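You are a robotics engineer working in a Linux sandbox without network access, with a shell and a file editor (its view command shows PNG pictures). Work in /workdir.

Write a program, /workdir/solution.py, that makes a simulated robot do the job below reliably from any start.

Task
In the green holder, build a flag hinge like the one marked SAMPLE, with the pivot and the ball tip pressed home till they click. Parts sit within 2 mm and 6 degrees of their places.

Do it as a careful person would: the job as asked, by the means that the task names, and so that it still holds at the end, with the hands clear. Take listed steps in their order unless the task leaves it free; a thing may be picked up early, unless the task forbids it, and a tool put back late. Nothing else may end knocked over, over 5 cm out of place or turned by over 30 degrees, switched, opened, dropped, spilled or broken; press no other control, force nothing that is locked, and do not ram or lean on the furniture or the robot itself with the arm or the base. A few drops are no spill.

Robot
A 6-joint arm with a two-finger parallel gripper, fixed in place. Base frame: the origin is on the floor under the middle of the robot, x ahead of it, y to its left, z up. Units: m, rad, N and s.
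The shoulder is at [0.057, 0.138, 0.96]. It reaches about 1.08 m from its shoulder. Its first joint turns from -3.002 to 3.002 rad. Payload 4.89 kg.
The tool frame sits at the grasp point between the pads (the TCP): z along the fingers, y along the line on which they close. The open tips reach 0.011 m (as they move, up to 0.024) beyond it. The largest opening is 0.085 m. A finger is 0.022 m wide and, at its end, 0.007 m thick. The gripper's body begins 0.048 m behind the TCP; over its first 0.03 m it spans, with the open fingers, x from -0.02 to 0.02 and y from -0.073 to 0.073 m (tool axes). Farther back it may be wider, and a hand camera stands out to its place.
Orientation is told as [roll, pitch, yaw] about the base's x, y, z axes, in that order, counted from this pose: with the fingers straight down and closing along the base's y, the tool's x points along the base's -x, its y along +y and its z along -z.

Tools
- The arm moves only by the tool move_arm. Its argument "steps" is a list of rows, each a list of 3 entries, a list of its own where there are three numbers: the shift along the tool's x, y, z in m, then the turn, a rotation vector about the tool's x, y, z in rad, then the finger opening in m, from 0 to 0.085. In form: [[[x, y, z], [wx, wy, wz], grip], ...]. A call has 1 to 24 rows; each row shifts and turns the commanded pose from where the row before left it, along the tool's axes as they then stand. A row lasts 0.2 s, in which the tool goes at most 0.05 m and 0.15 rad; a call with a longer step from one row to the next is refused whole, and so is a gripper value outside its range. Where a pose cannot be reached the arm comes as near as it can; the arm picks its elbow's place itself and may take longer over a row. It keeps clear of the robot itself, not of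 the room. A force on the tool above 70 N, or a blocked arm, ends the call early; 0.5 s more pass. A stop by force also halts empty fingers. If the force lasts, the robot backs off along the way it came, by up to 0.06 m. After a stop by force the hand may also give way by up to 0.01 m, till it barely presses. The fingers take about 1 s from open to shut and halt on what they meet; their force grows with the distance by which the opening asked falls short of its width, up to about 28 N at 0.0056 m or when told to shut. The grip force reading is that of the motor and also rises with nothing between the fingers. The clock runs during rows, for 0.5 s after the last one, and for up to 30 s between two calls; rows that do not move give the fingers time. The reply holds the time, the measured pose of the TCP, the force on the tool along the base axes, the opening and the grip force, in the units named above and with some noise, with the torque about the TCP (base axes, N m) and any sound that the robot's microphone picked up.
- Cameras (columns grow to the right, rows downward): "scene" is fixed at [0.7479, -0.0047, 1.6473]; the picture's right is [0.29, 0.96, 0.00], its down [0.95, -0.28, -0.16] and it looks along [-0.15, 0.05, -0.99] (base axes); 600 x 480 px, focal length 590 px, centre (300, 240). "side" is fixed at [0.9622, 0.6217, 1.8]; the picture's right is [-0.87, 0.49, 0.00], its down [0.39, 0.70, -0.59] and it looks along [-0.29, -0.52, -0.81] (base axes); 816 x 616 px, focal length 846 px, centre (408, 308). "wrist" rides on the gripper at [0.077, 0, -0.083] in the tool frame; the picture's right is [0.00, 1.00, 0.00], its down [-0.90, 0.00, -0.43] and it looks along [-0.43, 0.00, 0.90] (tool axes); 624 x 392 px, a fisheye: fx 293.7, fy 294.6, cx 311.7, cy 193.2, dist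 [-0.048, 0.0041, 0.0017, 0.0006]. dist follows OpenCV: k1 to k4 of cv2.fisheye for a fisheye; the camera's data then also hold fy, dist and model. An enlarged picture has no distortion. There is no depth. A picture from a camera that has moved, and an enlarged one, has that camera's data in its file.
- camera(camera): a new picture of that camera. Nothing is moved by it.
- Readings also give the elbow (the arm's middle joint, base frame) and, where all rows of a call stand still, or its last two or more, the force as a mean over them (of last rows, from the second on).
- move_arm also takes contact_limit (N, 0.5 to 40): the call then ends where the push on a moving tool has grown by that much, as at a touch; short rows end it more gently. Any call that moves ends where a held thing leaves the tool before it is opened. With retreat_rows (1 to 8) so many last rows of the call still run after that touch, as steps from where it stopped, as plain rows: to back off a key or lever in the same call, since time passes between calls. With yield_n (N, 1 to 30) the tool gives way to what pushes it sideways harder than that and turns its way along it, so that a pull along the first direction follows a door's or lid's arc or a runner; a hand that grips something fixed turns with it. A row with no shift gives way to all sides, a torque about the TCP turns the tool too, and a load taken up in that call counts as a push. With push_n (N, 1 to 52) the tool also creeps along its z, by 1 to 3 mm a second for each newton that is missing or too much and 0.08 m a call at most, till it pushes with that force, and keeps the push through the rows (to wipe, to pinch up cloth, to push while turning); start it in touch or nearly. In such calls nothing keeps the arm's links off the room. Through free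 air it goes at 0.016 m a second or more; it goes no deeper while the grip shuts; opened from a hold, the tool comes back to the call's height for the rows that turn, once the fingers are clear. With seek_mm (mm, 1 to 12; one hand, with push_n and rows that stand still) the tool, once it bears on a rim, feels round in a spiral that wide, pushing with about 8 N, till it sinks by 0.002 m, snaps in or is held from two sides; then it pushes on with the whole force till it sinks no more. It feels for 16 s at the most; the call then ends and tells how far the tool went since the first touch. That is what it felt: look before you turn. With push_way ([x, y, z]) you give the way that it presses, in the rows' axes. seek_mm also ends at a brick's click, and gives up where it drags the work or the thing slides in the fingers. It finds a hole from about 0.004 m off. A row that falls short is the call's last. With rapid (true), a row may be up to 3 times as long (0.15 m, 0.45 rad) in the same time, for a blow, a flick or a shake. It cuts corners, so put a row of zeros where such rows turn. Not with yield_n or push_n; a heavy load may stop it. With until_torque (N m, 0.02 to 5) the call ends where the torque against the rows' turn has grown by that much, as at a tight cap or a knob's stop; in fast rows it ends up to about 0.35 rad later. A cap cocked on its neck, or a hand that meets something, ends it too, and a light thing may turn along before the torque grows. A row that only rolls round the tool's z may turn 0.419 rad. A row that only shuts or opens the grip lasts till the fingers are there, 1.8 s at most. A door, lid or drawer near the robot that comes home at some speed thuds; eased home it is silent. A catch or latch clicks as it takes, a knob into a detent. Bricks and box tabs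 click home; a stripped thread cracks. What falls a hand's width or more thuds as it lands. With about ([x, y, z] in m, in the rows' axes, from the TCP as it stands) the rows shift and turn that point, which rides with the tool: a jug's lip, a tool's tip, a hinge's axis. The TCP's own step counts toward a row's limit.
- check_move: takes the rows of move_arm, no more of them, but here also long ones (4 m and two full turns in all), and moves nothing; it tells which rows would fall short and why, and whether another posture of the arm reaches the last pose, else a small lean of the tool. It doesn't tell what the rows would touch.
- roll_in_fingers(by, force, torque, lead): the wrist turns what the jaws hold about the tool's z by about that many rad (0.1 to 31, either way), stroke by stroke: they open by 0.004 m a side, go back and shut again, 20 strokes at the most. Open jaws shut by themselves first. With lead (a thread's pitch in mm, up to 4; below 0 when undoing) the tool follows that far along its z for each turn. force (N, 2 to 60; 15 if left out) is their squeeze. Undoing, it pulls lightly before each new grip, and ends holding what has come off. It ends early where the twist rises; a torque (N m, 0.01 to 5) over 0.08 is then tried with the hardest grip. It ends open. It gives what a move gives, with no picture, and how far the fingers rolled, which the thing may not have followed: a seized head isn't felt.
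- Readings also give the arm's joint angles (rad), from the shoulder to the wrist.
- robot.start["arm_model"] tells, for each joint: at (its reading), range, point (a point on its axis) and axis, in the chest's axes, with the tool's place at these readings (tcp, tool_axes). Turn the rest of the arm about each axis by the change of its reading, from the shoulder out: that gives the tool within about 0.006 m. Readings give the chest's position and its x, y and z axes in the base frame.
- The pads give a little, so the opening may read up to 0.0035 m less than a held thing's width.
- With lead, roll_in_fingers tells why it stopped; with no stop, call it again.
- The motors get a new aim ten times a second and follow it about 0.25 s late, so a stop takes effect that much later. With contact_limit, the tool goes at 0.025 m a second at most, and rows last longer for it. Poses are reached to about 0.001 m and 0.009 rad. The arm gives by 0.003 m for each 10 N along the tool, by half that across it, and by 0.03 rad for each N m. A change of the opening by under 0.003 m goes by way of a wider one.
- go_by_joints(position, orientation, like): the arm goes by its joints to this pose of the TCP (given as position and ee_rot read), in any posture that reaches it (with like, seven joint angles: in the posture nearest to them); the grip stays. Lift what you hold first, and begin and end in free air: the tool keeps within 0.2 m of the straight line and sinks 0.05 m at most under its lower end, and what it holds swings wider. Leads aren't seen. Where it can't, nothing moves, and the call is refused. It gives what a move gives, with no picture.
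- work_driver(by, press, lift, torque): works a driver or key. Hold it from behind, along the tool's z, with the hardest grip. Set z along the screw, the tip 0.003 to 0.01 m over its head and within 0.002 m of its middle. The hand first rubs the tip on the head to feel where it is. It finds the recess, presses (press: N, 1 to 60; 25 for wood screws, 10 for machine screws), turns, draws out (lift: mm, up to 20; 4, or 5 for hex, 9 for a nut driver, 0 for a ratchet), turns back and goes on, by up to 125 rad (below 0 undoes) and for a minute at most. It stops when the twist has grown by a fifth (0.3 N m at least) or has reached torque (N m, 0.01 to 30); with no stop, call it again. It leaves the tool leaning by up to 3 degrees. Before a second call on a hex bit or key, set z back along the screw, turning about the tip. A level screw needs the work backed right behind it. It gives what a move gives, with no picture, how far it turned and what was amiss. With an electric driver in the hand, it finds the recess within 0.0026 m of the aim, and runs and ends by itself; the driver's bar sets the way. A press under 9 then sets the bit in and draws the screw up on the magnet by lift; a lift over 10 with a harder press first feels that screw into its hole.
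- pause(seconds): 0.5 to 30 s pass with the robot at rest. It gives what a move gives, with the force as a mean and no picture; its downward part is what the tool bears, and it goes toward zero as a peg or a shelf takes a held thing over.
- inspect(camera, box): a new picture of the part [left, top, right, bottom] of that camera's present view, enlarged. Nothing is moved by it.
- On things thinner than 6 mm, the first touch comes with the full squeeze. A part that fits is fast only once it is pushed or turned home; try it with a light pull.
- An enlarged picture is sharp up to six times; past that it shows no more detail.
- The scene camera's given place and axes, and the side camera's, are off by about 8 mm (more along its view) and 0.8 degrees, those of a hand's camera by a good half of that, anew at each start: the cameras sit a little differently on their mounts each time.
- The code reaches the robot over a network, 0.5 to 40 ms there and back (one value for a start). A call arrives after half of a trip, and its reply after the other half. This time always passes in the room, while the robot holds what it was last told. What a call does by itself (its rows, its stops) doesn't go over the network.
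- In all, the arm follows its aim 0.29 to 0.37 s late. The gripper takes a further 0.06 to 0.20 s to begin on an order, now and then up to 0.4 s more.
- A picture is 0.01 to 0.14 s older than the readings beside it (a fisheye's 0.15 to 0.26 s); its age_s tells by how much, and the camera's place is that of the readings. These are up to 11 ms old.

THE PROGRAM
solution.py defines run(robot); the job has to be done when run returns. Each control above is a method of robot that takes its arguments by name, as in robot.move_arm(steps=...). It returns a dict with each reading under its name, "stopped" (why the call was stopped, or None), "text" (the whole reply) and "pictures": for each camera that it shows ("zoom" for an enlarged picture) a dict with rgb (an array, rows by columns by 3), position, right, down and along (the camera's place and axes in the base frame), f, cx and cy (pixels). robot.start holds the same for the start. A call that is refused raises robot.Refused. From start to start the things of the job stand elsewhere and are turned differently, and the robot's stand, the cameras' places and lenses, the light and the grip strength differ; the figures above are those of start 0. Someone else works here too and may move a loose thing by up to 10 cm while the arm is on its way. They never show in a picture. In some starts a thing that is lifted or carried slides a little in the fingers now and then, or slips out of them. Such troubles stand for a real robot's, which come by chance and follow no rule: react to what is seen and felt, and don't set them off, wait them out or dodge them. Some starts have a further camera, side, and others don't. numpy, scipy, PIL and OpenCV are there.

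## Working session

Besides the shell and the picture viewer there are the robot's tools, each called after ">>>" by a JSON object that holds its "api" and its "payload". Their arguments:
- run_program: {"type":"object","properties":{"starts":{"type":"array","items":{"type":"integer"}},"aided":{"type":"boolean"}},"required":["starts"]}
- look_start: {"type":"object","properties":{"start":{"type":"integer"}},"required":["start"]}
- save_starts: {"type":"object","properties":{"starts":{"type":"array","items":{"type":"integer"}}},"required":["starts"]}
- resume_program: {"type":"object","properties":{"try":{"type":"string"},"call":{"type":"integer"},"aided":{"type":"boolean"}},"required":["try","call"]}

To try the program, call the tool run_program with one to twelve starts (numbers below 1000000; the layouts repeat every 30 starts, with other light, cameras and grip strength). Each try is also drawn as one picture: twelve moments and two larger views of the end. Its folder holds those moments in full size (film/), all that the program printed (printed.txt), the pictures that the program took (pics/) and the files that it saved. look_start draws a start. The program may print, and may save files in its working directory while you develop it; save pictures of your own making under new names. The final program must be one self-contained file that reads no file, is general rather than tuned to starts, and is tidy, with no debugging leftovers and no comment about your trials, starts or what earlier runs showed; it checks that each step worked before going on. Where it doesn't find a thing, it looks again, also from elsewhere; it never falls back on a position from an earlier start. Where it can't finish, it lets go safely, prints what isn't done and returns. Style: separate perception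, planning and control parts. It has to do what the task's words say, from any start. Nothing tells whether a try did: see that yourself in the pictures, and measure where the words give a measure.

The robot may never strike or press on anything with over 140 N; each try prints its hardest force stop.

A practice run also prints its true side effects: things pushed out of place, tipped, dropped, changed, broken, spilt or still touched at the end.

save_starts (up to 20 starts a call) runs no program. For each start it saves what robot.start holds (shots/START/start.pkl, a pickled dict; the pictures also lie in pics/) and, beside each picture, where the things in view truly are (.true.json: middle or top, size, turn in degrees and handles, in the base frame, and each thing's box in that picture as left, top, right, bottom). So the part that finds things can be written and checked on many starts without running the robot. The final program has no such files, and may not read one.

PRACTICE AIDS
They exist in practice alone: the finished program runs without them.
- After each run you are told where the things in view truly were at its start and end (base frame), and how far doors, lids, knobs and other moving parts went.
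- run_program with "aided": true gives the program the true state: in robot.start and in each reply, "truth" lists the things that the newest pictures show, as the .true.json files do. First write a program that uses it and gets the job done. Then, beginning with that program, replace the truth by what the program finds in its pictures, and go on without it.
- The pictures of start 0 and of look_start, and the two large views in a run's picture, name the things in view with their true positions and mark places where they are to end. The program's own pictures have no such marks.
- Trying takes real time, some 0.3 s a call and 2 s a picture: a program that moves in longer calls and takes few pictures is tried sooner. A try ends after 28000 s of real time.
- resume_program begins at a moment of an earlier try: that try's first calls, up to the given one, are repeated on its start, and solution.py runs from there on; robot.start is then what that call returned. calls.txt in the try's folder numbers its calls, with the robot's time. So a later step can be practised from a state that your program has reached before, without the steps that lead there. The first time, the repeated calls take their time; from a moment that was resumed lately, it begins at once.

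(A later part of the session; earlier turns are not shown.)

View /workdir/pics/a.png

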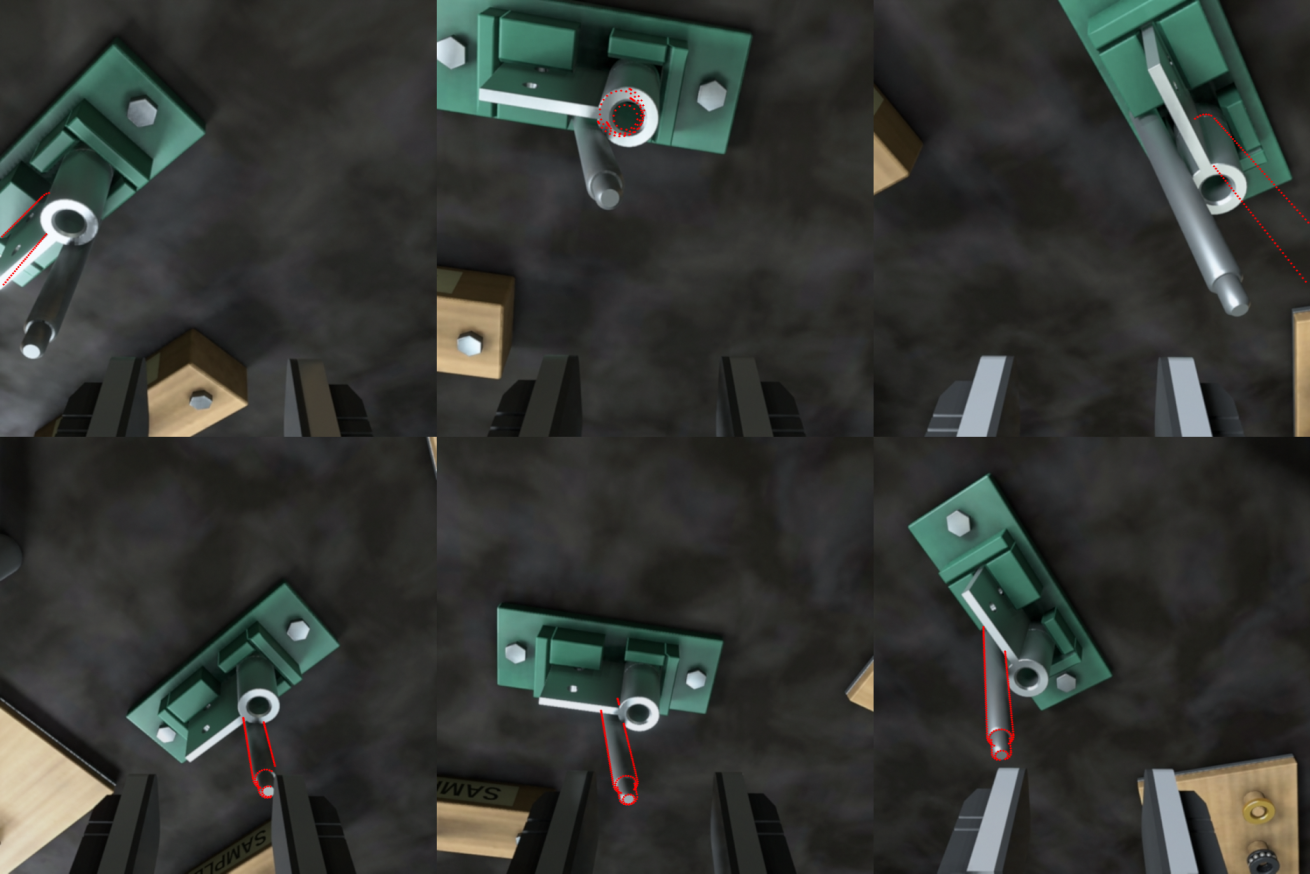

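```bash
cd /workdir/dev; ls; cat s06_job.py
```

```text
bak
bak23
bak25
bak31
bak39
bak41
bak42
bak44
base.py
final_036.py
final_042.py
g1.py
g2.py
g3.py
g4.py
g5.py
g6.py
geo.py
lg.sh
lib.py
mk.sh
mount0.pkl
off.py
old_job.txt
s00_head.py
s01_models.py
s02_fit.py
s03_find.py
s04_plan.py
s05_arm.py
s06_job.py
sum.sh
t1.py
t10.py
t11.py
t1b.py
t1c.py
t2.py
t3.py
t4.py
t5.py
t6.py
t7.py
t8.py
t9.py
tidy.py
v.py
x_board.py
x_chk.py
x_dev.py
x_drop.py
x_e1.py
x_e2.py
x_e3.py
x_flip.py
x_p.py
x_resume.py
x_slide.py
x_survey.py
x_t1.py
x_tamp.py

# ======================================================================================
# The job
# ======================================================================================

USUAL_BENCH = 0.75      # where the search for the bench top begins
PATIENCE = 12           # how many mishaps with one part it takes to give up
SWEEPS = ((0.83, 0.38), (0.72, 0.38), (0.87, 0.3))     # distance from the robot, height of the hand
LEAF_TOLERANCE = np.radians(2.5)
STRADDLE = 0.0125       # a finger opening that lets the pivot pass, but nothing that is threaded on it


class Job:
    """Keeps track of what stands where, and builds the hinge part by part."""

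    def __init__(self, robot):
        self.arm = Arm(robot)
        self.eyes = Eyes(robot, self.arm)
        self.height = USUAL_BENCH
        self.holder = None
        self.fixtures = []      # the holder and the sample
        self.loose = []         # boards, and parts that are not built in yet
        self.built = []         # the hinge so far, from the bottom up
        self.held = None        # the part in the hand, in the tool frame
        self.taken = False      # whether the next part has been in the hand,
        self.felt = False       # and whether it was felt to go into its place
        self.surveys = 0
        self.first_views = []   # the bench before any part was touched,
        self.first_found = []   # and the loose things on it then
        self.searched = []      # where close looks were taken since a part was last picked up

    def things(self, without=None):
        return [body for body in (*self.fixtures, *self.loose, *self.built) if body is not without]

    def room(self, without=None):
        return Room(self.height, self.things(without))

    def go(self, tool):
        opening = self.arm.opening if self.held else self.arm.order
        self.arm.travel(plan_way(self.room(), self.arm.aim, tool, opening, self.held))

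    def rise_to(self, height):
        """Lifts the hand, with what it holds, to a height above the bench."""
        self.arm.rise(self.height + height - lowest(self.arm.tool, self.arm.opening, self.held))

    def look_at(self, point, radius, yaw, lean):
        self.go(plan_view(self.room(), point, yaw, 0.22, lean, floor=0.125))
        return self.eyes.look(point, radius)

    # ---- finding things ----

    def overview(self, bearing, distance, height, beyond=0.0):
        """A view of the bench from above, at a bearing and a distance from the robot, or beyond that."""
        point = distance * level(bearing) + self.height * EZ
        self.go(aimed(point - 0.07 * level(bearing) + height * EZ, bearing))
        return self.eyes.look(point + beyond * level(bearing), 0.225)

    def find_holder(self, distance, height):
        """Sweeps the bench from above until the holder is found.

        Each view is judged alone, as views do not agree closely before the camera's mount is measured.
        """
        views = []
        for bearing in (0, -0.25, 0.25, 0.5, 0.75, 1.0, 1.25, -0.5, -0.75, -1.0, -1.25):
            views = [*views[-2:], self.overview(bearing, distance, height)]
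            guesses = Layers(views, 0.85 * level(bearing) + self.height * EZ, 0.35).guesses(HOLDER, 3)
            holder = surest(body for view in views for body in borne_out([view], guesses, [], 0.52))
            if holder and len(views) > 1:
                return holder
        raise Trouble("the green holder was not found")

    def calibrate(self, holder):
        """Measures the holder and the camera's mount from several sides."""
        out, room = heading(holder.at), Room(self.height, [])
        views, holders = [], []
        for yaw, lean, aside in ((0, -0.3, 0), (0, 0.3, 0.25), (1.3, 0, -0.3), (2.4, -0.2, 0.2),
                                 (-1.3, 0, 0.3), (-2.4, -0.2, -0.2)):
            self.go(plan_view(room, holder.middle, out + yaw, 0.3, lean, aside, floor=0.18))
            view = self.eyes.look(holder.middle, 0.07)
            guess = best_shift([view], holder, lattice((0.02, 0.02, 0.008), 1.3 * MM, view.eye[:3, :3]))
            seen = fit([view], guess, Doubt(0.01, 0.03))
            if seen.quality > 0.45:
                views.append(view)
                holders.append(seen)
        if len(views) < 4:
            raise Trouble("the holder could not be measured")
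        self.holder = calibrate(views, holders, self.eyes.mount)
        self.height = self.holder.at[2] - HOLDER_FLOOR * MM
        self.fixtures = [self.holder]

    def missing(self):
        """The shapes that should be lying about and have not been found, the plainest first."""
        order = [PARTS_BOARD, PEG_BOARD, LONG, SHORT, PIVOT, RACE, WASHER, TIP]
        shapes = [PARTS_BOARD, PEG_BOARD, *(shape for shape, _ in HINGE[len(self.built):])]
        for body in self.loose:
            shapes.remove(body.shape)
        return sorted(shapes, key=order.index)

    def look_closer(self, hint, earlier):
        """The part that close views, unlike any earlier ones, show near a hint in whatever pose."""
        self.searched.append(hint.middle)
        centre, half = np.array([*hint.middle[:2], self.height]), hint.radius + 0.035
        views, others = [], self.things()
        for side in (-0.9, 0, 0.9):
            with contextlib.suppress(NoWay):
                views.append(self.look_at(hint.middle, half, heading(centre) + side, -0.1))
        if len(views) < 2:
            return None
        guesses = [hint, *Layers(views, centre, half, earlier).poses(hint.shape, 12, others)]
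        found = surest(borne_out(views, guesses, others, 0.35, earlier))
        found = found and find_again(views, found, others)
        if found is None or found.skin()[:, 2].min() < self.height - 3.5 * MM:
            return None
        return found if found.shape not in SMALL or found.quality > 0.62 else None

    def promise(self, hint):
        """How much a hint is worth a close look; less for each that was taken there before."""
        looks = sum(np.linalg.norm(hint.middle - spot) < 0.03 for spot in self.searched)
        return hint.quality - 0.06 * looks

    def find(self, shape, views, layers):
        """A missing thing: at its usual place, at its first one, or wherever else it shows."""
        others, enough = self.things(), 0.55 if shape in ROUND else 0.42
        usual = [place for board in self.loose if board.shape is PARTS_BOARD
                 for place in places_on(views, board, shape, others)]
        likely = surest(borne_out(views, usual, others, 0.3))
        if likely and likely.quality > 0.53:
            return likely
        first = [body for body in self.first_found if body.shape is shape]
        guesses = layers.guesses(shape, 8, others)
        elsewhere = 0.7 if shape in (PARTS if first else ROUND) else enough
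        found = surest(borne_out(views, first, others, enough + 0.1)
                       + borne_out(views, guesses, others, elsewhere, self.first_views))
        if shape is PIVOT and usual:    # it may be caught askew in the mouth of its socket
            with contextlib.suppress(NoWay):
                found = found or self.look_over(usual[0])
        elif likely:
            found = found or self.look_closer(likely, ())
        for hint in sorted(guesses, key=self.promise, reverse=True)[:2 if shape in PARTS else 0]:
            found = found or self.look_closer(hint, self.first_views)
        return found

    def find_sample(self, views, layers):
        """Adds the sample, which the hand has to keep clear of. It may stand beyond what the views show."""
        sample = surest(borne_out(views, layers.guesses(SAMPLE, 6), self.fixtures, 0.42))
        if sample is None:
            out = heading(self.holder.at)
            views = [self.overview(out + side, *SWEEPS[0], beyond=0.25) for side in (0.1, 0, -0.1)]
            layers = Layers(views, self.holder.at + 0.1 * level(out) - HOLDER_FLOOR * MM * EZ, 0.3)
            sample = surest(borne_out(views, layers.guesses(SAMPLE, 6), self.fixtures, 0.42))
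        self.fixtures += [sample] if sample else []

    def search(self, views):
        """Adds the missing things that the views show."""
        centre = self.holder.at - 0.06 * level(heading(self.holder.at)) - HOLDER_FLOOR * MM * EZ
        layers = Layers(views, centre, np.abs(self.holder.pose[:2, :2]) @ [0.58, 0.3], self.first_views)
        if len(self.fixtures) == 1 and not self.first_views:
            self.find_sample(views, layers)
        for shape in self.missing():
            found = self.find(shape, views, layers)
            self.loose += [found] if found else []

    def take_stock(self):
        """Looks over the bench until the boards and the loose parts are all found."""
        out, views = heading(self.holder.at), []
        for distance, height in SWEEPS:
            self.surveys += 1
            bearings = out + np.array([-0.56, -0.33, -0.11, 0.11, 0.33]) + 0.11 * (self.surveys % 2 == 0)
            if heading(self.arm.tool[:3, 3]) > out:
                bearings = bearings[::-1]
            views += [self.overview(bearing, distance, height) for bearing in bearings]
            self.search(views)
            if not self.missing():
                if not (self.first_views or self.built or self.taken):
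                    self.first_views = views[:5]
                    self.first_found = [Body(body.shape, body.pose) for body in self.loose]
                return

    # ---- checking the hinge ----

    def next_seat(self):
        return seat_of(self.holder, *HINGE[len(self.built)])

    def count_in(self, seat):
        self.built.append(seat)
        self.taken = self.felt = False

    def views_of(self, seat):
        """Two slanted views of a seat and of the space over it."""
        out = heading(self.holder.pose[:3, 1] * np.sign(self.holder.pose[:3, 1] @ self.holder.at))
        sides = (0.7, -0.7) if self.arm.tool[:3, 1] @ level(out) < 0 else (-0.7, 0.7)
        point = seat.middle + 0.02 * EZ
        return [self.look_at(point, seat.radius + 0.04, out + side, -0.25) for side in sides]

    def look_over(self, seat):
        """The part that is at or over a seat; else None."""
        others = [body for body in self.things()
                  if body.shape is not seat.shape or gap(body.pose, seat.pose)[0] > 0]
        return find_over(self.views_of(seat), seat, others)

    def check_base(self):
        """Makes sure that the short wing still stands in the holder; alone, it can be put back."""
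        wing = self.built[0]
        if refit(self.views_of(wing), wing, self.things(without=wing)).quality < 0.35:
            if len(self.built) == 1:
                self.built, self.taken, self.felt = [], False, False
            raise Trouble("the short wing is no longer in the holder")

    def has_clicked(self):
        """Whether one snap joint more has been heard to take than the hinge has so far."""
        return self.arm.clicks > sum(body.shape in PRESSED for body in self.built)

    def review(self):
        """Looks whether the next part is in the hinge, and presses it home if it needs that.

        A part that is caught on top of the hinge counts as loose again.
        """
        seat = self.next_seat()
        seen = self.look_over(seat)
        done = seen and is_over(seen, seat, 3 * MM)
        if seat.shape in PRESSED:
            if seen and is_over(seen, seat, 8 * MM) and not self.has_clicked():
                self.press_home(seen, seat)
                seen = self.look_over(seat)
            done = self.has_clicked() or (seen and is_over(seen, seat, 2 * MM))
        elif seen and not done and is_threaded(seen, self.holder):
            done = self.press_home(seen, seat)
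            if not done:
                raise Trouble(f"the {seat.shape.name} sticks on the pivot")
        if done:
            self.count_in(seat)
        elif seen:
            self.loose.append(seen)
            self.felt = False

    def true_up(self):
        """Sees to it that the long wing's leaf lies opposite the short one."""
        index = [shape for shape, _ in HINGE].index(LONG)
        seat = seat_of(self.holder, *HINGE[index])
        for _ in range(4):
            seen = self.look_over(seat)
            if seen is None:
                raise Trouble("the long wing is not seen in the hinge")
            if angle_between(seen.pose[:3, 0], seat.pose[:3, 0]) < LEAF_TOLERANCE:
                self.built[index] = seat
                return
            self.built[index] = Body(LONG, pose(frame(EZ, seen.pose[:3, 0]), seat.at))
            self.swing(self.built[index], seat)
            self.built[index] = seat
        raise Trouble("the long wing does not stay opposite the short one")

    # ---- picking up ----

    def check_surroundings(self, view):
        """Follows small shifts of the loose things in a view; larger ones call for a new survey."""
        for body in self.loose:
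            skin = body.skin()
            if np.mean(view.inside(view.project(skin)) & view.unhidden(skin, ())) > 0.7:
                seen = find_again([view], body, self.things(without=body))
                if seen is None:
                    raise Trouble(f"the {body.shape.name} is not where it was")
                if np.hypot(*(seen.middle - body.middle)[:2]) > 2.5 * MM:
                    body.pose = shifted(seen.pose, (body.middle - seen.middle) * EZ)

    def locate(self, part, views):
        """Adds a close view of a part to the views, and measures the part in them."""
        views.append(self.eyes.look(part.middle, part.radius + 0.008))
        others = self.things(without=part)
        seen = find_again(views, part, others)
        if seen is None or rated(views[-1:], seen, others).evidence < -20:
            seen = find_again(views[-1:], part, others)
        if seen is None:
            raise Trouble(f"the {part.shape.name} is not where it was")
        sunk = self.room(part).floor(seen.at) - seen.at[2] if is_flat(seen) else 0
        part.pose = shifted(seen.pose, max(sunk, 0) * EZ)

    def stand_off(self, part, grasp, clear):
        """Brings the hand over a part, with the fingers out of the camera's way if there is room."""
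        tool, wide = standoff(part, grasp, clear), min(grasp.opening + 0.02, WIDEST)
        self.arm.order = wide if self.room().admits(tool, wide, 3 * MM) else grasp.opening
        self.go(tool)

    def approach(self, part, goal):
        """Comes up to a part, measures it on the way, and returns a grasp and a place for it.

        The handling is planned anew whenever the part proves to lie otherwise than it was planned for.
        """
        def plan():
            return *plan_handling(self.room(part), self.holder, part, goal, self.arm.aim), part.pose

        views = []
        grasp, place, planned_for = plan()
        self.stand_off(part, grasp, 0.08)
        self.check_surroundings(self.eyes.look(part.middle, 0.1))
        self.locate(part, views)
        holds_good = not grasp.snug and is_near(part.pose, planned_for, 4 * MM, 0.15)
        for _ in range(3):
            if not holds_good:
                grasp, place, planned_for = plan()
            self.stand_off(part, grasp, 0.012)
            self.locate(part, views)
            holds_good = is_near(part.pose, planned_for, 8 * MM, 0.3)
            if holds_good:
                return grasp, place
        raise Trouble(f"it is not clear how the {part.shape.name} lies")

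    def pick_up(self, part, grasp):
        """Takes hold of a part and lifts it off whatever it sits on."""
        self.arm.order = grasp.opening
        higher = max(self.room(part).top(part.middle) - part.skin()[:, 2].max(), 0)
        tool, before = part.pose @ grasp.tool, standoff(part, grasp, higher + 0.004)
        self.arm.move(before)
        tips = finger_reach(grasp.opening) * EZ
        self.arm.align(tips, carry(before, tips), (0.45 if grasp.snug else 0.7) * MM)
        length, beyond = (tool[:3, 3] - self.arm.tool[:3, 3]) @ tool[:3, 2], 2.5 * MM * grasp.snug
        if self.arm.creep(tool[:3, 2], length + beyond, 5) - beyond > 2 * MM:
            raise Trouble(f"the fingers met something beside the {part.shape.name}")
        self.arm.grip(0)
        self.taken = True
        fits = grasp.rough or -4 * MM < self.arm.opening - grasp.width < 2.5 * MM
        if not (fits and self.arm.holds_something):
            raise Trouble(f"the fingers missed the {part.shape.name}")
        self.loose = [body for body in self.loose if body is not part]
        self.held, gripped = part.within(inverse(self.arm.tool)), self.arm.opening
        self.searched = []
        self.arm.shift(max(self.room().top(part.at) + 0.012 - part.at[2], 0.035) * EZ, 0.01)
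        if self.arm.opening < gripped - 2 * MM and not grasp.rough:
            self.let_down()
            raise Trouble(f"the {part.shape.name} has slid in the fingers")

    # ---- setting down ----

    def measure_held(self, more_looks=2):
        """Measures the part in the fingers; higher up, if it blends in with what is behind it."""
        body, start = self.held.within(self.arm.tool), self.arm.aim
        view = self.eyes.look(body.middle, body.radius + 0.02)
        seen = find_held(view, self.held)
        if more_looks and self.arm.holds_something and (not seen or is_vague(view, seen.within(view.tool))):
            self.arm.rise(0.012)
            self.measure_held(more_looks - 1)
            self.arm.move(start)
        elif seen:
            self.held = seen
        else:
            raise Trouble(f"the {body.shape.name} is not seen in the fingers")

    def holds_threaded(self):
        return is_threaded(self.held.within(self.arm.tool), self.holder)

    def line_up(self, place, offset, measured):
        """Brings the held part to just over a place; returns the pose that it is to take there."""
        shape, opening = self.held.shape, self.arm.opening + 0.01
        for attempt in range(5):
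            _, target = plan_placing(self.room(), self.held, opening, place, self.arm.aim)
            if target is None:
                break
            rise = place.entry - Body(shape, target).skin()[:, 2].min()
            hover = shifted(target, (rise + HOVER[shape]) * EZ) @ inverse(self.held.pose)
            if (measured or attempt) and is_near(self.arm.tool, hover, 0.012, 0.12):
                over = shifted(target, (rise + 0.004) * EZ + offset)
                self.arm.move(over @ inverse(self.held.pose))
                self.arm.align(self.held.at, over[:3, 3], (0.35 if shape is SHORT else 0.5) * MM)
                return target
            self.go(hover)
            self.measure_held()
        raise Trouble(f"there is no way to set the {shape.name} down")

    def set_down(self, place):
        """Lowers the held part until it is at its place, and lifts it for a new try if it catches."""
        shape = self.held.shape
        for attempt, nudge in enumerate((0, 0, 1.2, -1.2, 2.2, -2.2)):
            offset = nudge * MM * unit(self.arm.tool[:3, 0] * [1, 1, 0])
            if shape is SHORT:
                offset = (nudge / 3 - 0.6) * MM * self.holder.pose[:3, 0]
            target = self.line_up(place, offset, measured=attempt > 0)
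            start = self.arm.tool[2, 3]
            length = start - letting_go(self.held, target, self.arm.opening + 0.01)[2, 3]
            beyond = 0 if shape in RINGS else 4 * MM
            left = self.arm.creep(-EZ, length + beyond, 5) - beyond
            if left < (8 if shape in PRESSED else 2) * MM or self.holds_threaded():
                return Body(shape, target)
            self.arm.shift((start + HOVER[shape] - 0.004 - self.arm.tool[2, 3]) * EZ, 0.01)
            self.measure_held()
        raise Trouble(f"the {shape.name} does not go into its place")

    def press(self, forces):
        """Pushes down, ever harder, until a little after the click or until the fingers slide on."""
        start = self.arm.tool[2, 3]
        for force in forces:
            clicked = self.has_clicked()
            self.arm.push(-EZ, force, 6)
            if clicked or self.arm.tool[2, 3] < start - 9 * MM:
                break
        self.arm.push(-EZ, 2, 4)

    def press_home(self, part, seat):
        """Presses on a part in the hinge with the finger tips; returns whether they got it to its seat."""
        opening, forces = (0, (10, 15, 20, 25, 30, 30)) if part.shape in PRESSED else (STRADDLE, (5, 10, 15))
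        top = np.array([*self.holder.at[:2], max(body.skin()[:, 2].max() for body in (part, *self.built))])
        tips, end = finger_reach(opening) * EZ, seat.skin()[:, 2].max()
        self.arm.order = opening
        self.go(poised(top + 0.02 * EZ, opening))
        self.arm.align(tips, top + 0.015 * EZ, 0.6 * MM)
        start = self.arm.tool[2, 3]
        if self.arm.creep(-EZ, carry(self.arm.tool, tips)[2] - end + 3 * MM, 5) > MM:
            self.press(forces)
        left = carry(self.arm.tool, tips)[2] - end
        self.arm.shift(4 * MM * EZ)
        self.arm.grip(0.03)
        self.arm.shift((start - self.arm.tool[2, 3]) * EZ)
        return abs(left) < 2 * MM

    def swing(self, wing, seat):
        """Takes the long wing's leaf between the fingers and turns it about the pivot to its seat."""
        grip = min((aimed(LEAF_GRIP * MM + finger_reach(0) * EZ, yaw) for yaw in (0, np.pi)),
                   key=lambda tool: abs(roll(seat.pose @ tool)))
        self.arm.order = 0.024
        self.go(shifted(wing.pose @ grip, 0.05 * EZ))
        if self.arm.creep(-EZ, 0.05, 5) > 3 * MM:
            raise Trouble("the fingers met something beside the long wing's leaf")
        self.arm.grip(0.006)
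        self.arm.travel([[between(wing.pose, seat.pose, share) @ grip for share in np.linspace(0, 1, 12)]])
        self.arm.grip(0.016)
        self.arm.shift(0.05 * EZ)

    def release(self, body):
        """Opens the fingers a little and draws them up until they are clear of the part."""
        self.arm.grip(self.arm.opening + 0.01)
        self.held = None
        top = max(body.skin()[:, 2].max(), self.room().top(body.at))
        self.arm.shift(max(top + 0.012 - lowest(self.arm.tool, self.arm.opening), 0.02) * EZ)

    def let_down(self):
        """Lowers the held part, however it hangs, until it rests on something, and lets it go."""
        self.arm.creep(-EZ, lowest(self.arm.tool, self.arm.opening) - self.height, 3)
        self.release(self.held.within(self.arm.tool))

    def put_aside(self, spot=None):
        """Lets the held part down on a free spot of the bench; turned as it is, if no spot is given."""
        body, room = self.held.within(self.arm.tool), self.room()
        spot = spot or place_on_bench(room, self.holder, body.shape, [body.pose[:3, :3]], body.middle, True)
        _, target = plan_placing(room, self.held, self.arm.opening + 0.01, spot, self.arm.aim)
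        if target is not None:
            self.go(shifted(target, HOVER[body.shape] * EZ) @ inverse(self.held.pose))
        self.let_down()

    def add_next(self):
        """Takes the next part to the hinge, or to a spot from which it can be taken there."""
        seat = self.next_seat()
        if self.felt and seat.shape in self.missing():
            self.count_in(seat)     # it went in, and it is nowhere else
            return
        parts = [body for body in self.loose if body.shape is seat.shape]
        if not parts:
            raise Trouble(f"the {seat.shape.name} was not found")
        part, goal = max(parts, key=lambda body: body.at[2]), place_in_hinge(seat, self.holder.at[2])
        grasp, place = self.approach(part, goal)
        self.pick_up(part, grasp)
        if grasp.rough:
            self.put_aside(place)
            raise Trouble(f"the {seat.shape.name} had to be laid in the open first")
        placed = self.set_down(place)
        self.felt = place is goal
        if self.felt and seat.shape in PRESSED:
            self.press((8, 12, 15, 15))
        self.release(placed)
        if place is not goal:
            self.loose.append(placed)
            return
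        self.review()
        if self.felt:
            raise Trouble(f"the {seat.shape.name} is not seen in the hinge")

    # ---- the whole ----

    def clear_hand(self):
        """Sets down what the hand still holds, opens it, and draws it up out of the way."""
        if self.held and self.arm.holds_something and not self.holds_threaded():
            try:
                self.arm.rise(0.02)
                self.put_aside()
            except Trouble:
                self.arm.creep(-EZ, lowest(self.arm.tool, self.arm.opening) - self.height, 3)
        self.held = None
        self.arm.grip(max(self.arm.opening + 0.01, 0.03))
        self.rise_to(0.14)

    def take_bearings(self, attempt):
        """Frees the hand and finds out where everything is now."""
        self.clear_hand()
        self.loose = []
        if self.holder is None:
            self.arm.grip(WIDEST)
            self.calibrate(self.find_holder(*SWEEPS[attempt % len(SWEEPS)]))
        if self.built:
            self.check_base()
        if self.taken:
            self.review()
        if len(self.built) < len(HINGE):
            self.take_stock()

    def build(self):
        for _ in range(3 * len(HINGE)):
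            if len(self.built) == len(HINGE):
                self.true_up()
                return
            self.add_next()
        raise Trouble("the parts do not stay in their places")

    def do(self):
        """Builds the hinge, looking anew after each mishap; returns whether it is finished."""
        mishaps = []        # how many parts were built in at each
        while mishaps.count(len(self.built)) < PATIENCE:
            try:
                self.take_bearings(len(mishaps))
                self.build()
                return True
            except (Trouble, ValueError, cv2.error) as trouble:     # a picture or a fit may be degenerate
                print(f"Mishap: {trouble}.")
                mishaps.append(len(self.built))
        return False

    def withdraw(self):
        try:
            self.clear_hand()
            self.rise_to(0.25)
        except Trouble as trouble:
            print(f"The hand could not be drawn back: {trouble}.")


def run(robot):
    job = Job(robot)
    try:
        finished = job.do()
    finally:
        job.withdraw()
    if finished:
        print("The hinge is built.")
    else:
        left = [shape.name for shape, _ in HINGE[len(job.built):]]
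        print(f"Not done: fitting the {', '.join(left)}." if left else "Not done: truing up the long wing.")
```

```bash
cd /workdir/dev; diff bak44/s01_models.py s01_models.py; diff bak44/s03_find.py s03_find.py; cat mk.sh; cat x_dev.py; cat x_resume.py
```

```text
29,31c29,33
< def pivot_shape():
<     shape = Shape("pivot").rod(5, 0, SHAFT).rod(3.5, SHAFT, PIVOT_LENGTH)
<     shape.turned([(0, 0), (3.8, 0), (5, 1.2), (5, SHAFT - 1), (4.3, SHAFT), (0, SHAFT)], rounded=True)
---
> def pivot_shape(start=0):
>     """Along z from its lower end; with a start (mm), only what is above that."""
>     shape = Shape("pivot").rod(5, start, SHAFT).rod(3.5, SHAFT, PIVOT_LENGTH)
>     foot = [(5, start)] if start else [(0, 0), (3.8, 0), (5, 1.2)]
>     shape.turned([*foot, (5, SHAFT - 1), (4.3, SHAFT), (0, SHAFT)], rounded=True)
90a93
> PIVOT_HEAD = pivot_shape(SHAFT - 12)
97a98,101
>         return first_free(self.best_places(resting(shape) + leaning(shape)), count, others)
> 
>     def best_places(self, stances):
>         """Each stance at its best place, the likeliest first."""
99c103
<         for stance in resting(shape) + leaning(shape):
---
>         for stance in stances:
102c106
<         return first_free(sorted(found, key=lambda body: -body.quality), count, others)
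---
>         return sorted(found, key=lambda body: -body.quality)
162a167,176
> def propped_pivots(views, layers, others):
>     """The likeliest poses of a pivot that leans steeply on something: its head first, then its slant."""
>     places = layers.best_places([rested(PIVOT, np.eye(3), lift * MM) for lift in range(-16, 28, 2)])
>     heads = [best_shift(views, Body(PIVOT_HEAD, place.pose), lattice([4 * MM] * 3, MM)) for place in places]
>     upright = Body(PIVOT, surest(fit(views, head, Doubt(3 * MM, 0.2)) for head in heads).pose)
>     slanted = [best_shift(views, upright.turned(slant, SHAFT * MM * EZ), np.zeros((1, 3)), others)
>                for slant in lattice((0.24, 0.24, 0), 0.04)]
>     return sorted(slanted, key=lambda body: -body.evidence)[:3]
> 
> 
312,314c326,331
< def is_vague(view, body):
<     """Whether the body is the pivot, and the view does not bear out where its lower end is."""
<     return body.shape is PIVOT and pivot_support(view, body)[0] < 0.38
---
> def blended(views):
>     """One view of what stays in place in several: the hand and what it holds, but not what is behind."""
>     view = views[0]
>     rgb = np.median([other.rgb for other in views], axis=0).astype(np.uint8)
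>     picture = dict(rgb=rgb, f=view.f, cx=view.centre[0] + 0.5, cy=view.centre[1] + 0.5)
>     return View(picture, view.tool, view.opening, view.mount)
#!/bin/bash
# usage: mk.sh [extra files]  -> solution.py
cd /workdir/dev; cat s[0-9][0-9]_*.py "$@" > ../solution.py


# ---- development logging (not part of the final file) ----
import time as _time, pickle as _pickle, re as _re
_print = print
_LOG = []
def print(*a): note(*a)
def note(*a):
    _LOG.append(" ".join(map(str, a)))
    with open("log.txt", "a") as f: f.write(_LOG[-1] + "\n")
_QUIET = True
def show(b): return f"{b.shape.name} {np.round(b.at*1e3,1).tolist()} ax {np.round(b.pose[:3,2],3).tolist()} yaw {np.degrees(heading(b.pose[:3,0])):.1f} q {b.quality:.2f}"
_VIEWS = []; _FITS = []
class _Spy:
    def __init__(s, robot): s.r = robot; s.start = robot.start; s.Refused = robot.Refused; s.n = 0
    def __getattr__(s, name):
        f = getattr(s.r, name)
        def call(**kw):
            r = f(**kw); s.n += 1
            if name != "inspect":
                opts = " ".join(f"{k}={v}" for k, v in kw.items() if k not in ("steps", "push_way"))
                extra = {k: v for k, v in r.items() if k not in ("text", "pictures", "stopped", "clock", "position", "ee_rot", "force", "torque", "gripper_width", "grip_force", "joint angles", "elbow", "chest position", "chest axes", "mean force", "truth", "stops so far", "joints allow a turn about the tool's z of")}
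                note(f"   #{s.n} t{r.get('clock')} {name.replace('move_arm','')}[{len(kw.get('steps', []))}] {opts or ''} p{np.round(np.array(r.get('position'))*1e3,1).tolist()} F{r.get('mean force', r.get('force'))} w{r.get('gripper_width')} g{r.get('grip_force')} {r['stopped'] or ''} {extra or ''}")
            else: note(f"   #{s.n} view {len(_VIEWS)} rss {_rss()}")
            return r
        return call
_look = Eyes.look
def _look2(s, *a):
    v = _look(s, *a); v.index = len(_VIEWS); _VIEWS.append(dict(jpg=cv2.imencode(".png", v.rgb)[1], f=v.f, cx=v.centre[0] + .5, cy=v.centre[1] + .5, tool=v.tool, w=v.opening)); _MOUNT[:] = [v.mount]; _dump(); return v
_MOUNT = []
def _dump(always=False):
    if always or len(_VIEWS) % 5 == 3 or True: _pickle.dump(dict(views=_VIEWS, fits=_FITS, mount=_MOUNT[0].pose if _MOUNT else None), open("views.pkl", "wb"))
Eyes.look = _look2
_fit = fit
def fit(views, start, doubt, others=(), **kw):
    b = _fit(views, start, doubt, others, **kw)
    if len(kw.get("reaches", [0])) and kw.get("reaches", [0])[0] < 4:
        _LAST.append(b)
    return b
_LAST = []
def _finder(name):
    f = globals()[name]
    def g(views, body, *a):
        _LAST.clear(); r = f(views, body, *a); vs = views if isinstance(views, list) else [views]
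        b = max(_LAST, key=lambda x: x.quality) if r is None else r.within(vs[0].tool) if name == "find_held" else r
        ref = body.within(vs[0].tool) if name == "find_held" else body
        note("      " + name, [v.index for v in vs], "NONE" if r is None else "", show(b), "moved", np.round((b.at - ref.at) * 1e3, 1).tolist(), f"{np.degrees(gap(b.pose, ref.pose)[1]):.0f}deg")
        _FITS.extend((v.index, b.shape.name, b.pose.copy(), v.outline(b, a[0] if a else ())[1]) for v in vs)
        return r
    globals()[name] = g
for _n in ("find_again", "find_held", "find_over"): _finder(_n)
def _wrap(name):
    f = getattr(Job, name)
    def g(s, *a, **k):
        t = _time.process_time()
        note(">", name, *[x.name if isinstance(x, Shape) else show(x) for x in a if isinstance(x, (Shape, Body))])
        try: r = f(s, *a, **k)
        except Trouble as e:
            if not getattr(e, 'noted', 0): note('!!', e); e.noted = 1
            raise
        if name == "search":
            for b in s.things(): note("      ", show(b))
        if name == "measure_held" and a: note("!! (looked again higher up)")
        if name == "calibrate":
            e = inverse(NOMINAL_MOUNT) @ s.eyes.mount.pose; note("      mount", np.round(e[:3, 3] * 1e3, 2), np.round(np.degrees(turn_vector(e[:3, :3])), 2), show(s.holder))
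        if _time.process_time() - t > 3: note("<", name, f"{_time.process_time() - t:.0f}s")
        return r
    setattr(Job, name, g)
for _n in [n for n in vars(Job) if n not in ("things", "room", "go", "overview", "missing", "find", "rise_to", "next_seat", "look_at", "promise", "check_grip", "look_over", "views_of", "holds_threaded", "locate", "has_clicked", "build", "do") and not n.startswith("_") and callable(getattr(Job, n))]: _wrap(_n)
_plan_handling = plan_handling
def plan_handling(room, holder, part, goal, start):
    t = _time.process_time(); g, p = _plan_handling(room, holder, part, goal, start)
    T = part.pose @ g.tool
    note("      plan", "goal" if p is goal else "bench", f"cost {g.cost:.2f} snug {g.snug} tool z {np.round(T[:3,2],2).tolist()} y {np.round(T[:3,1],2).tolist()} {_time.process_time()-t:.1f}s")
    return g, p
_run = run
def run(robot):
    import faulthandler; faulthandler.enable(open("fault.txt", "w"))
    try:
        _run(_Spy(robot))
    finally:
        _dump(True)
        _print(_LOG[-1][:200])


# dev test: takes up try 032_start394 after its first washer was let go
_init = Job.__init__
def _init2(s, robot):
    if "wrist" not in robot.start.get("pictures", {}):
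        robot.start = dict(robot.start, pictures=robot.r.camera(camera="wrist")["pictures"])
    _init(s, robot)
    s.eyes.mount.pose = np.array([[0.004942128940899764, -0.8992476281664045, -0.43741202383865446, 0.07330581971891004], [0.99997454147723, 0.0021927720854053845, 0.006790298077820972, -0.0003710554181649432], [-0.005147014565329274, -0.4374344465033334, 0.8992355716125706, -0.08864494267202806], [0.0, 0.0, 0.0, 1.0]])
    s.holder = Body(HOLDER, pose(turn(np.radians(-89.9) * EZ), [0.8102, -0.0653, 0.7584]))
    s.height = s.holder.at[2] - 0.008; s.fixtures = [s.holder]
    s.built = [seat_of(s.holder, *h) for h in HINGE[:2]]; s.taken = s.felt = True; s.arm.heard = "snap"
Job.__init__ = _init2
```

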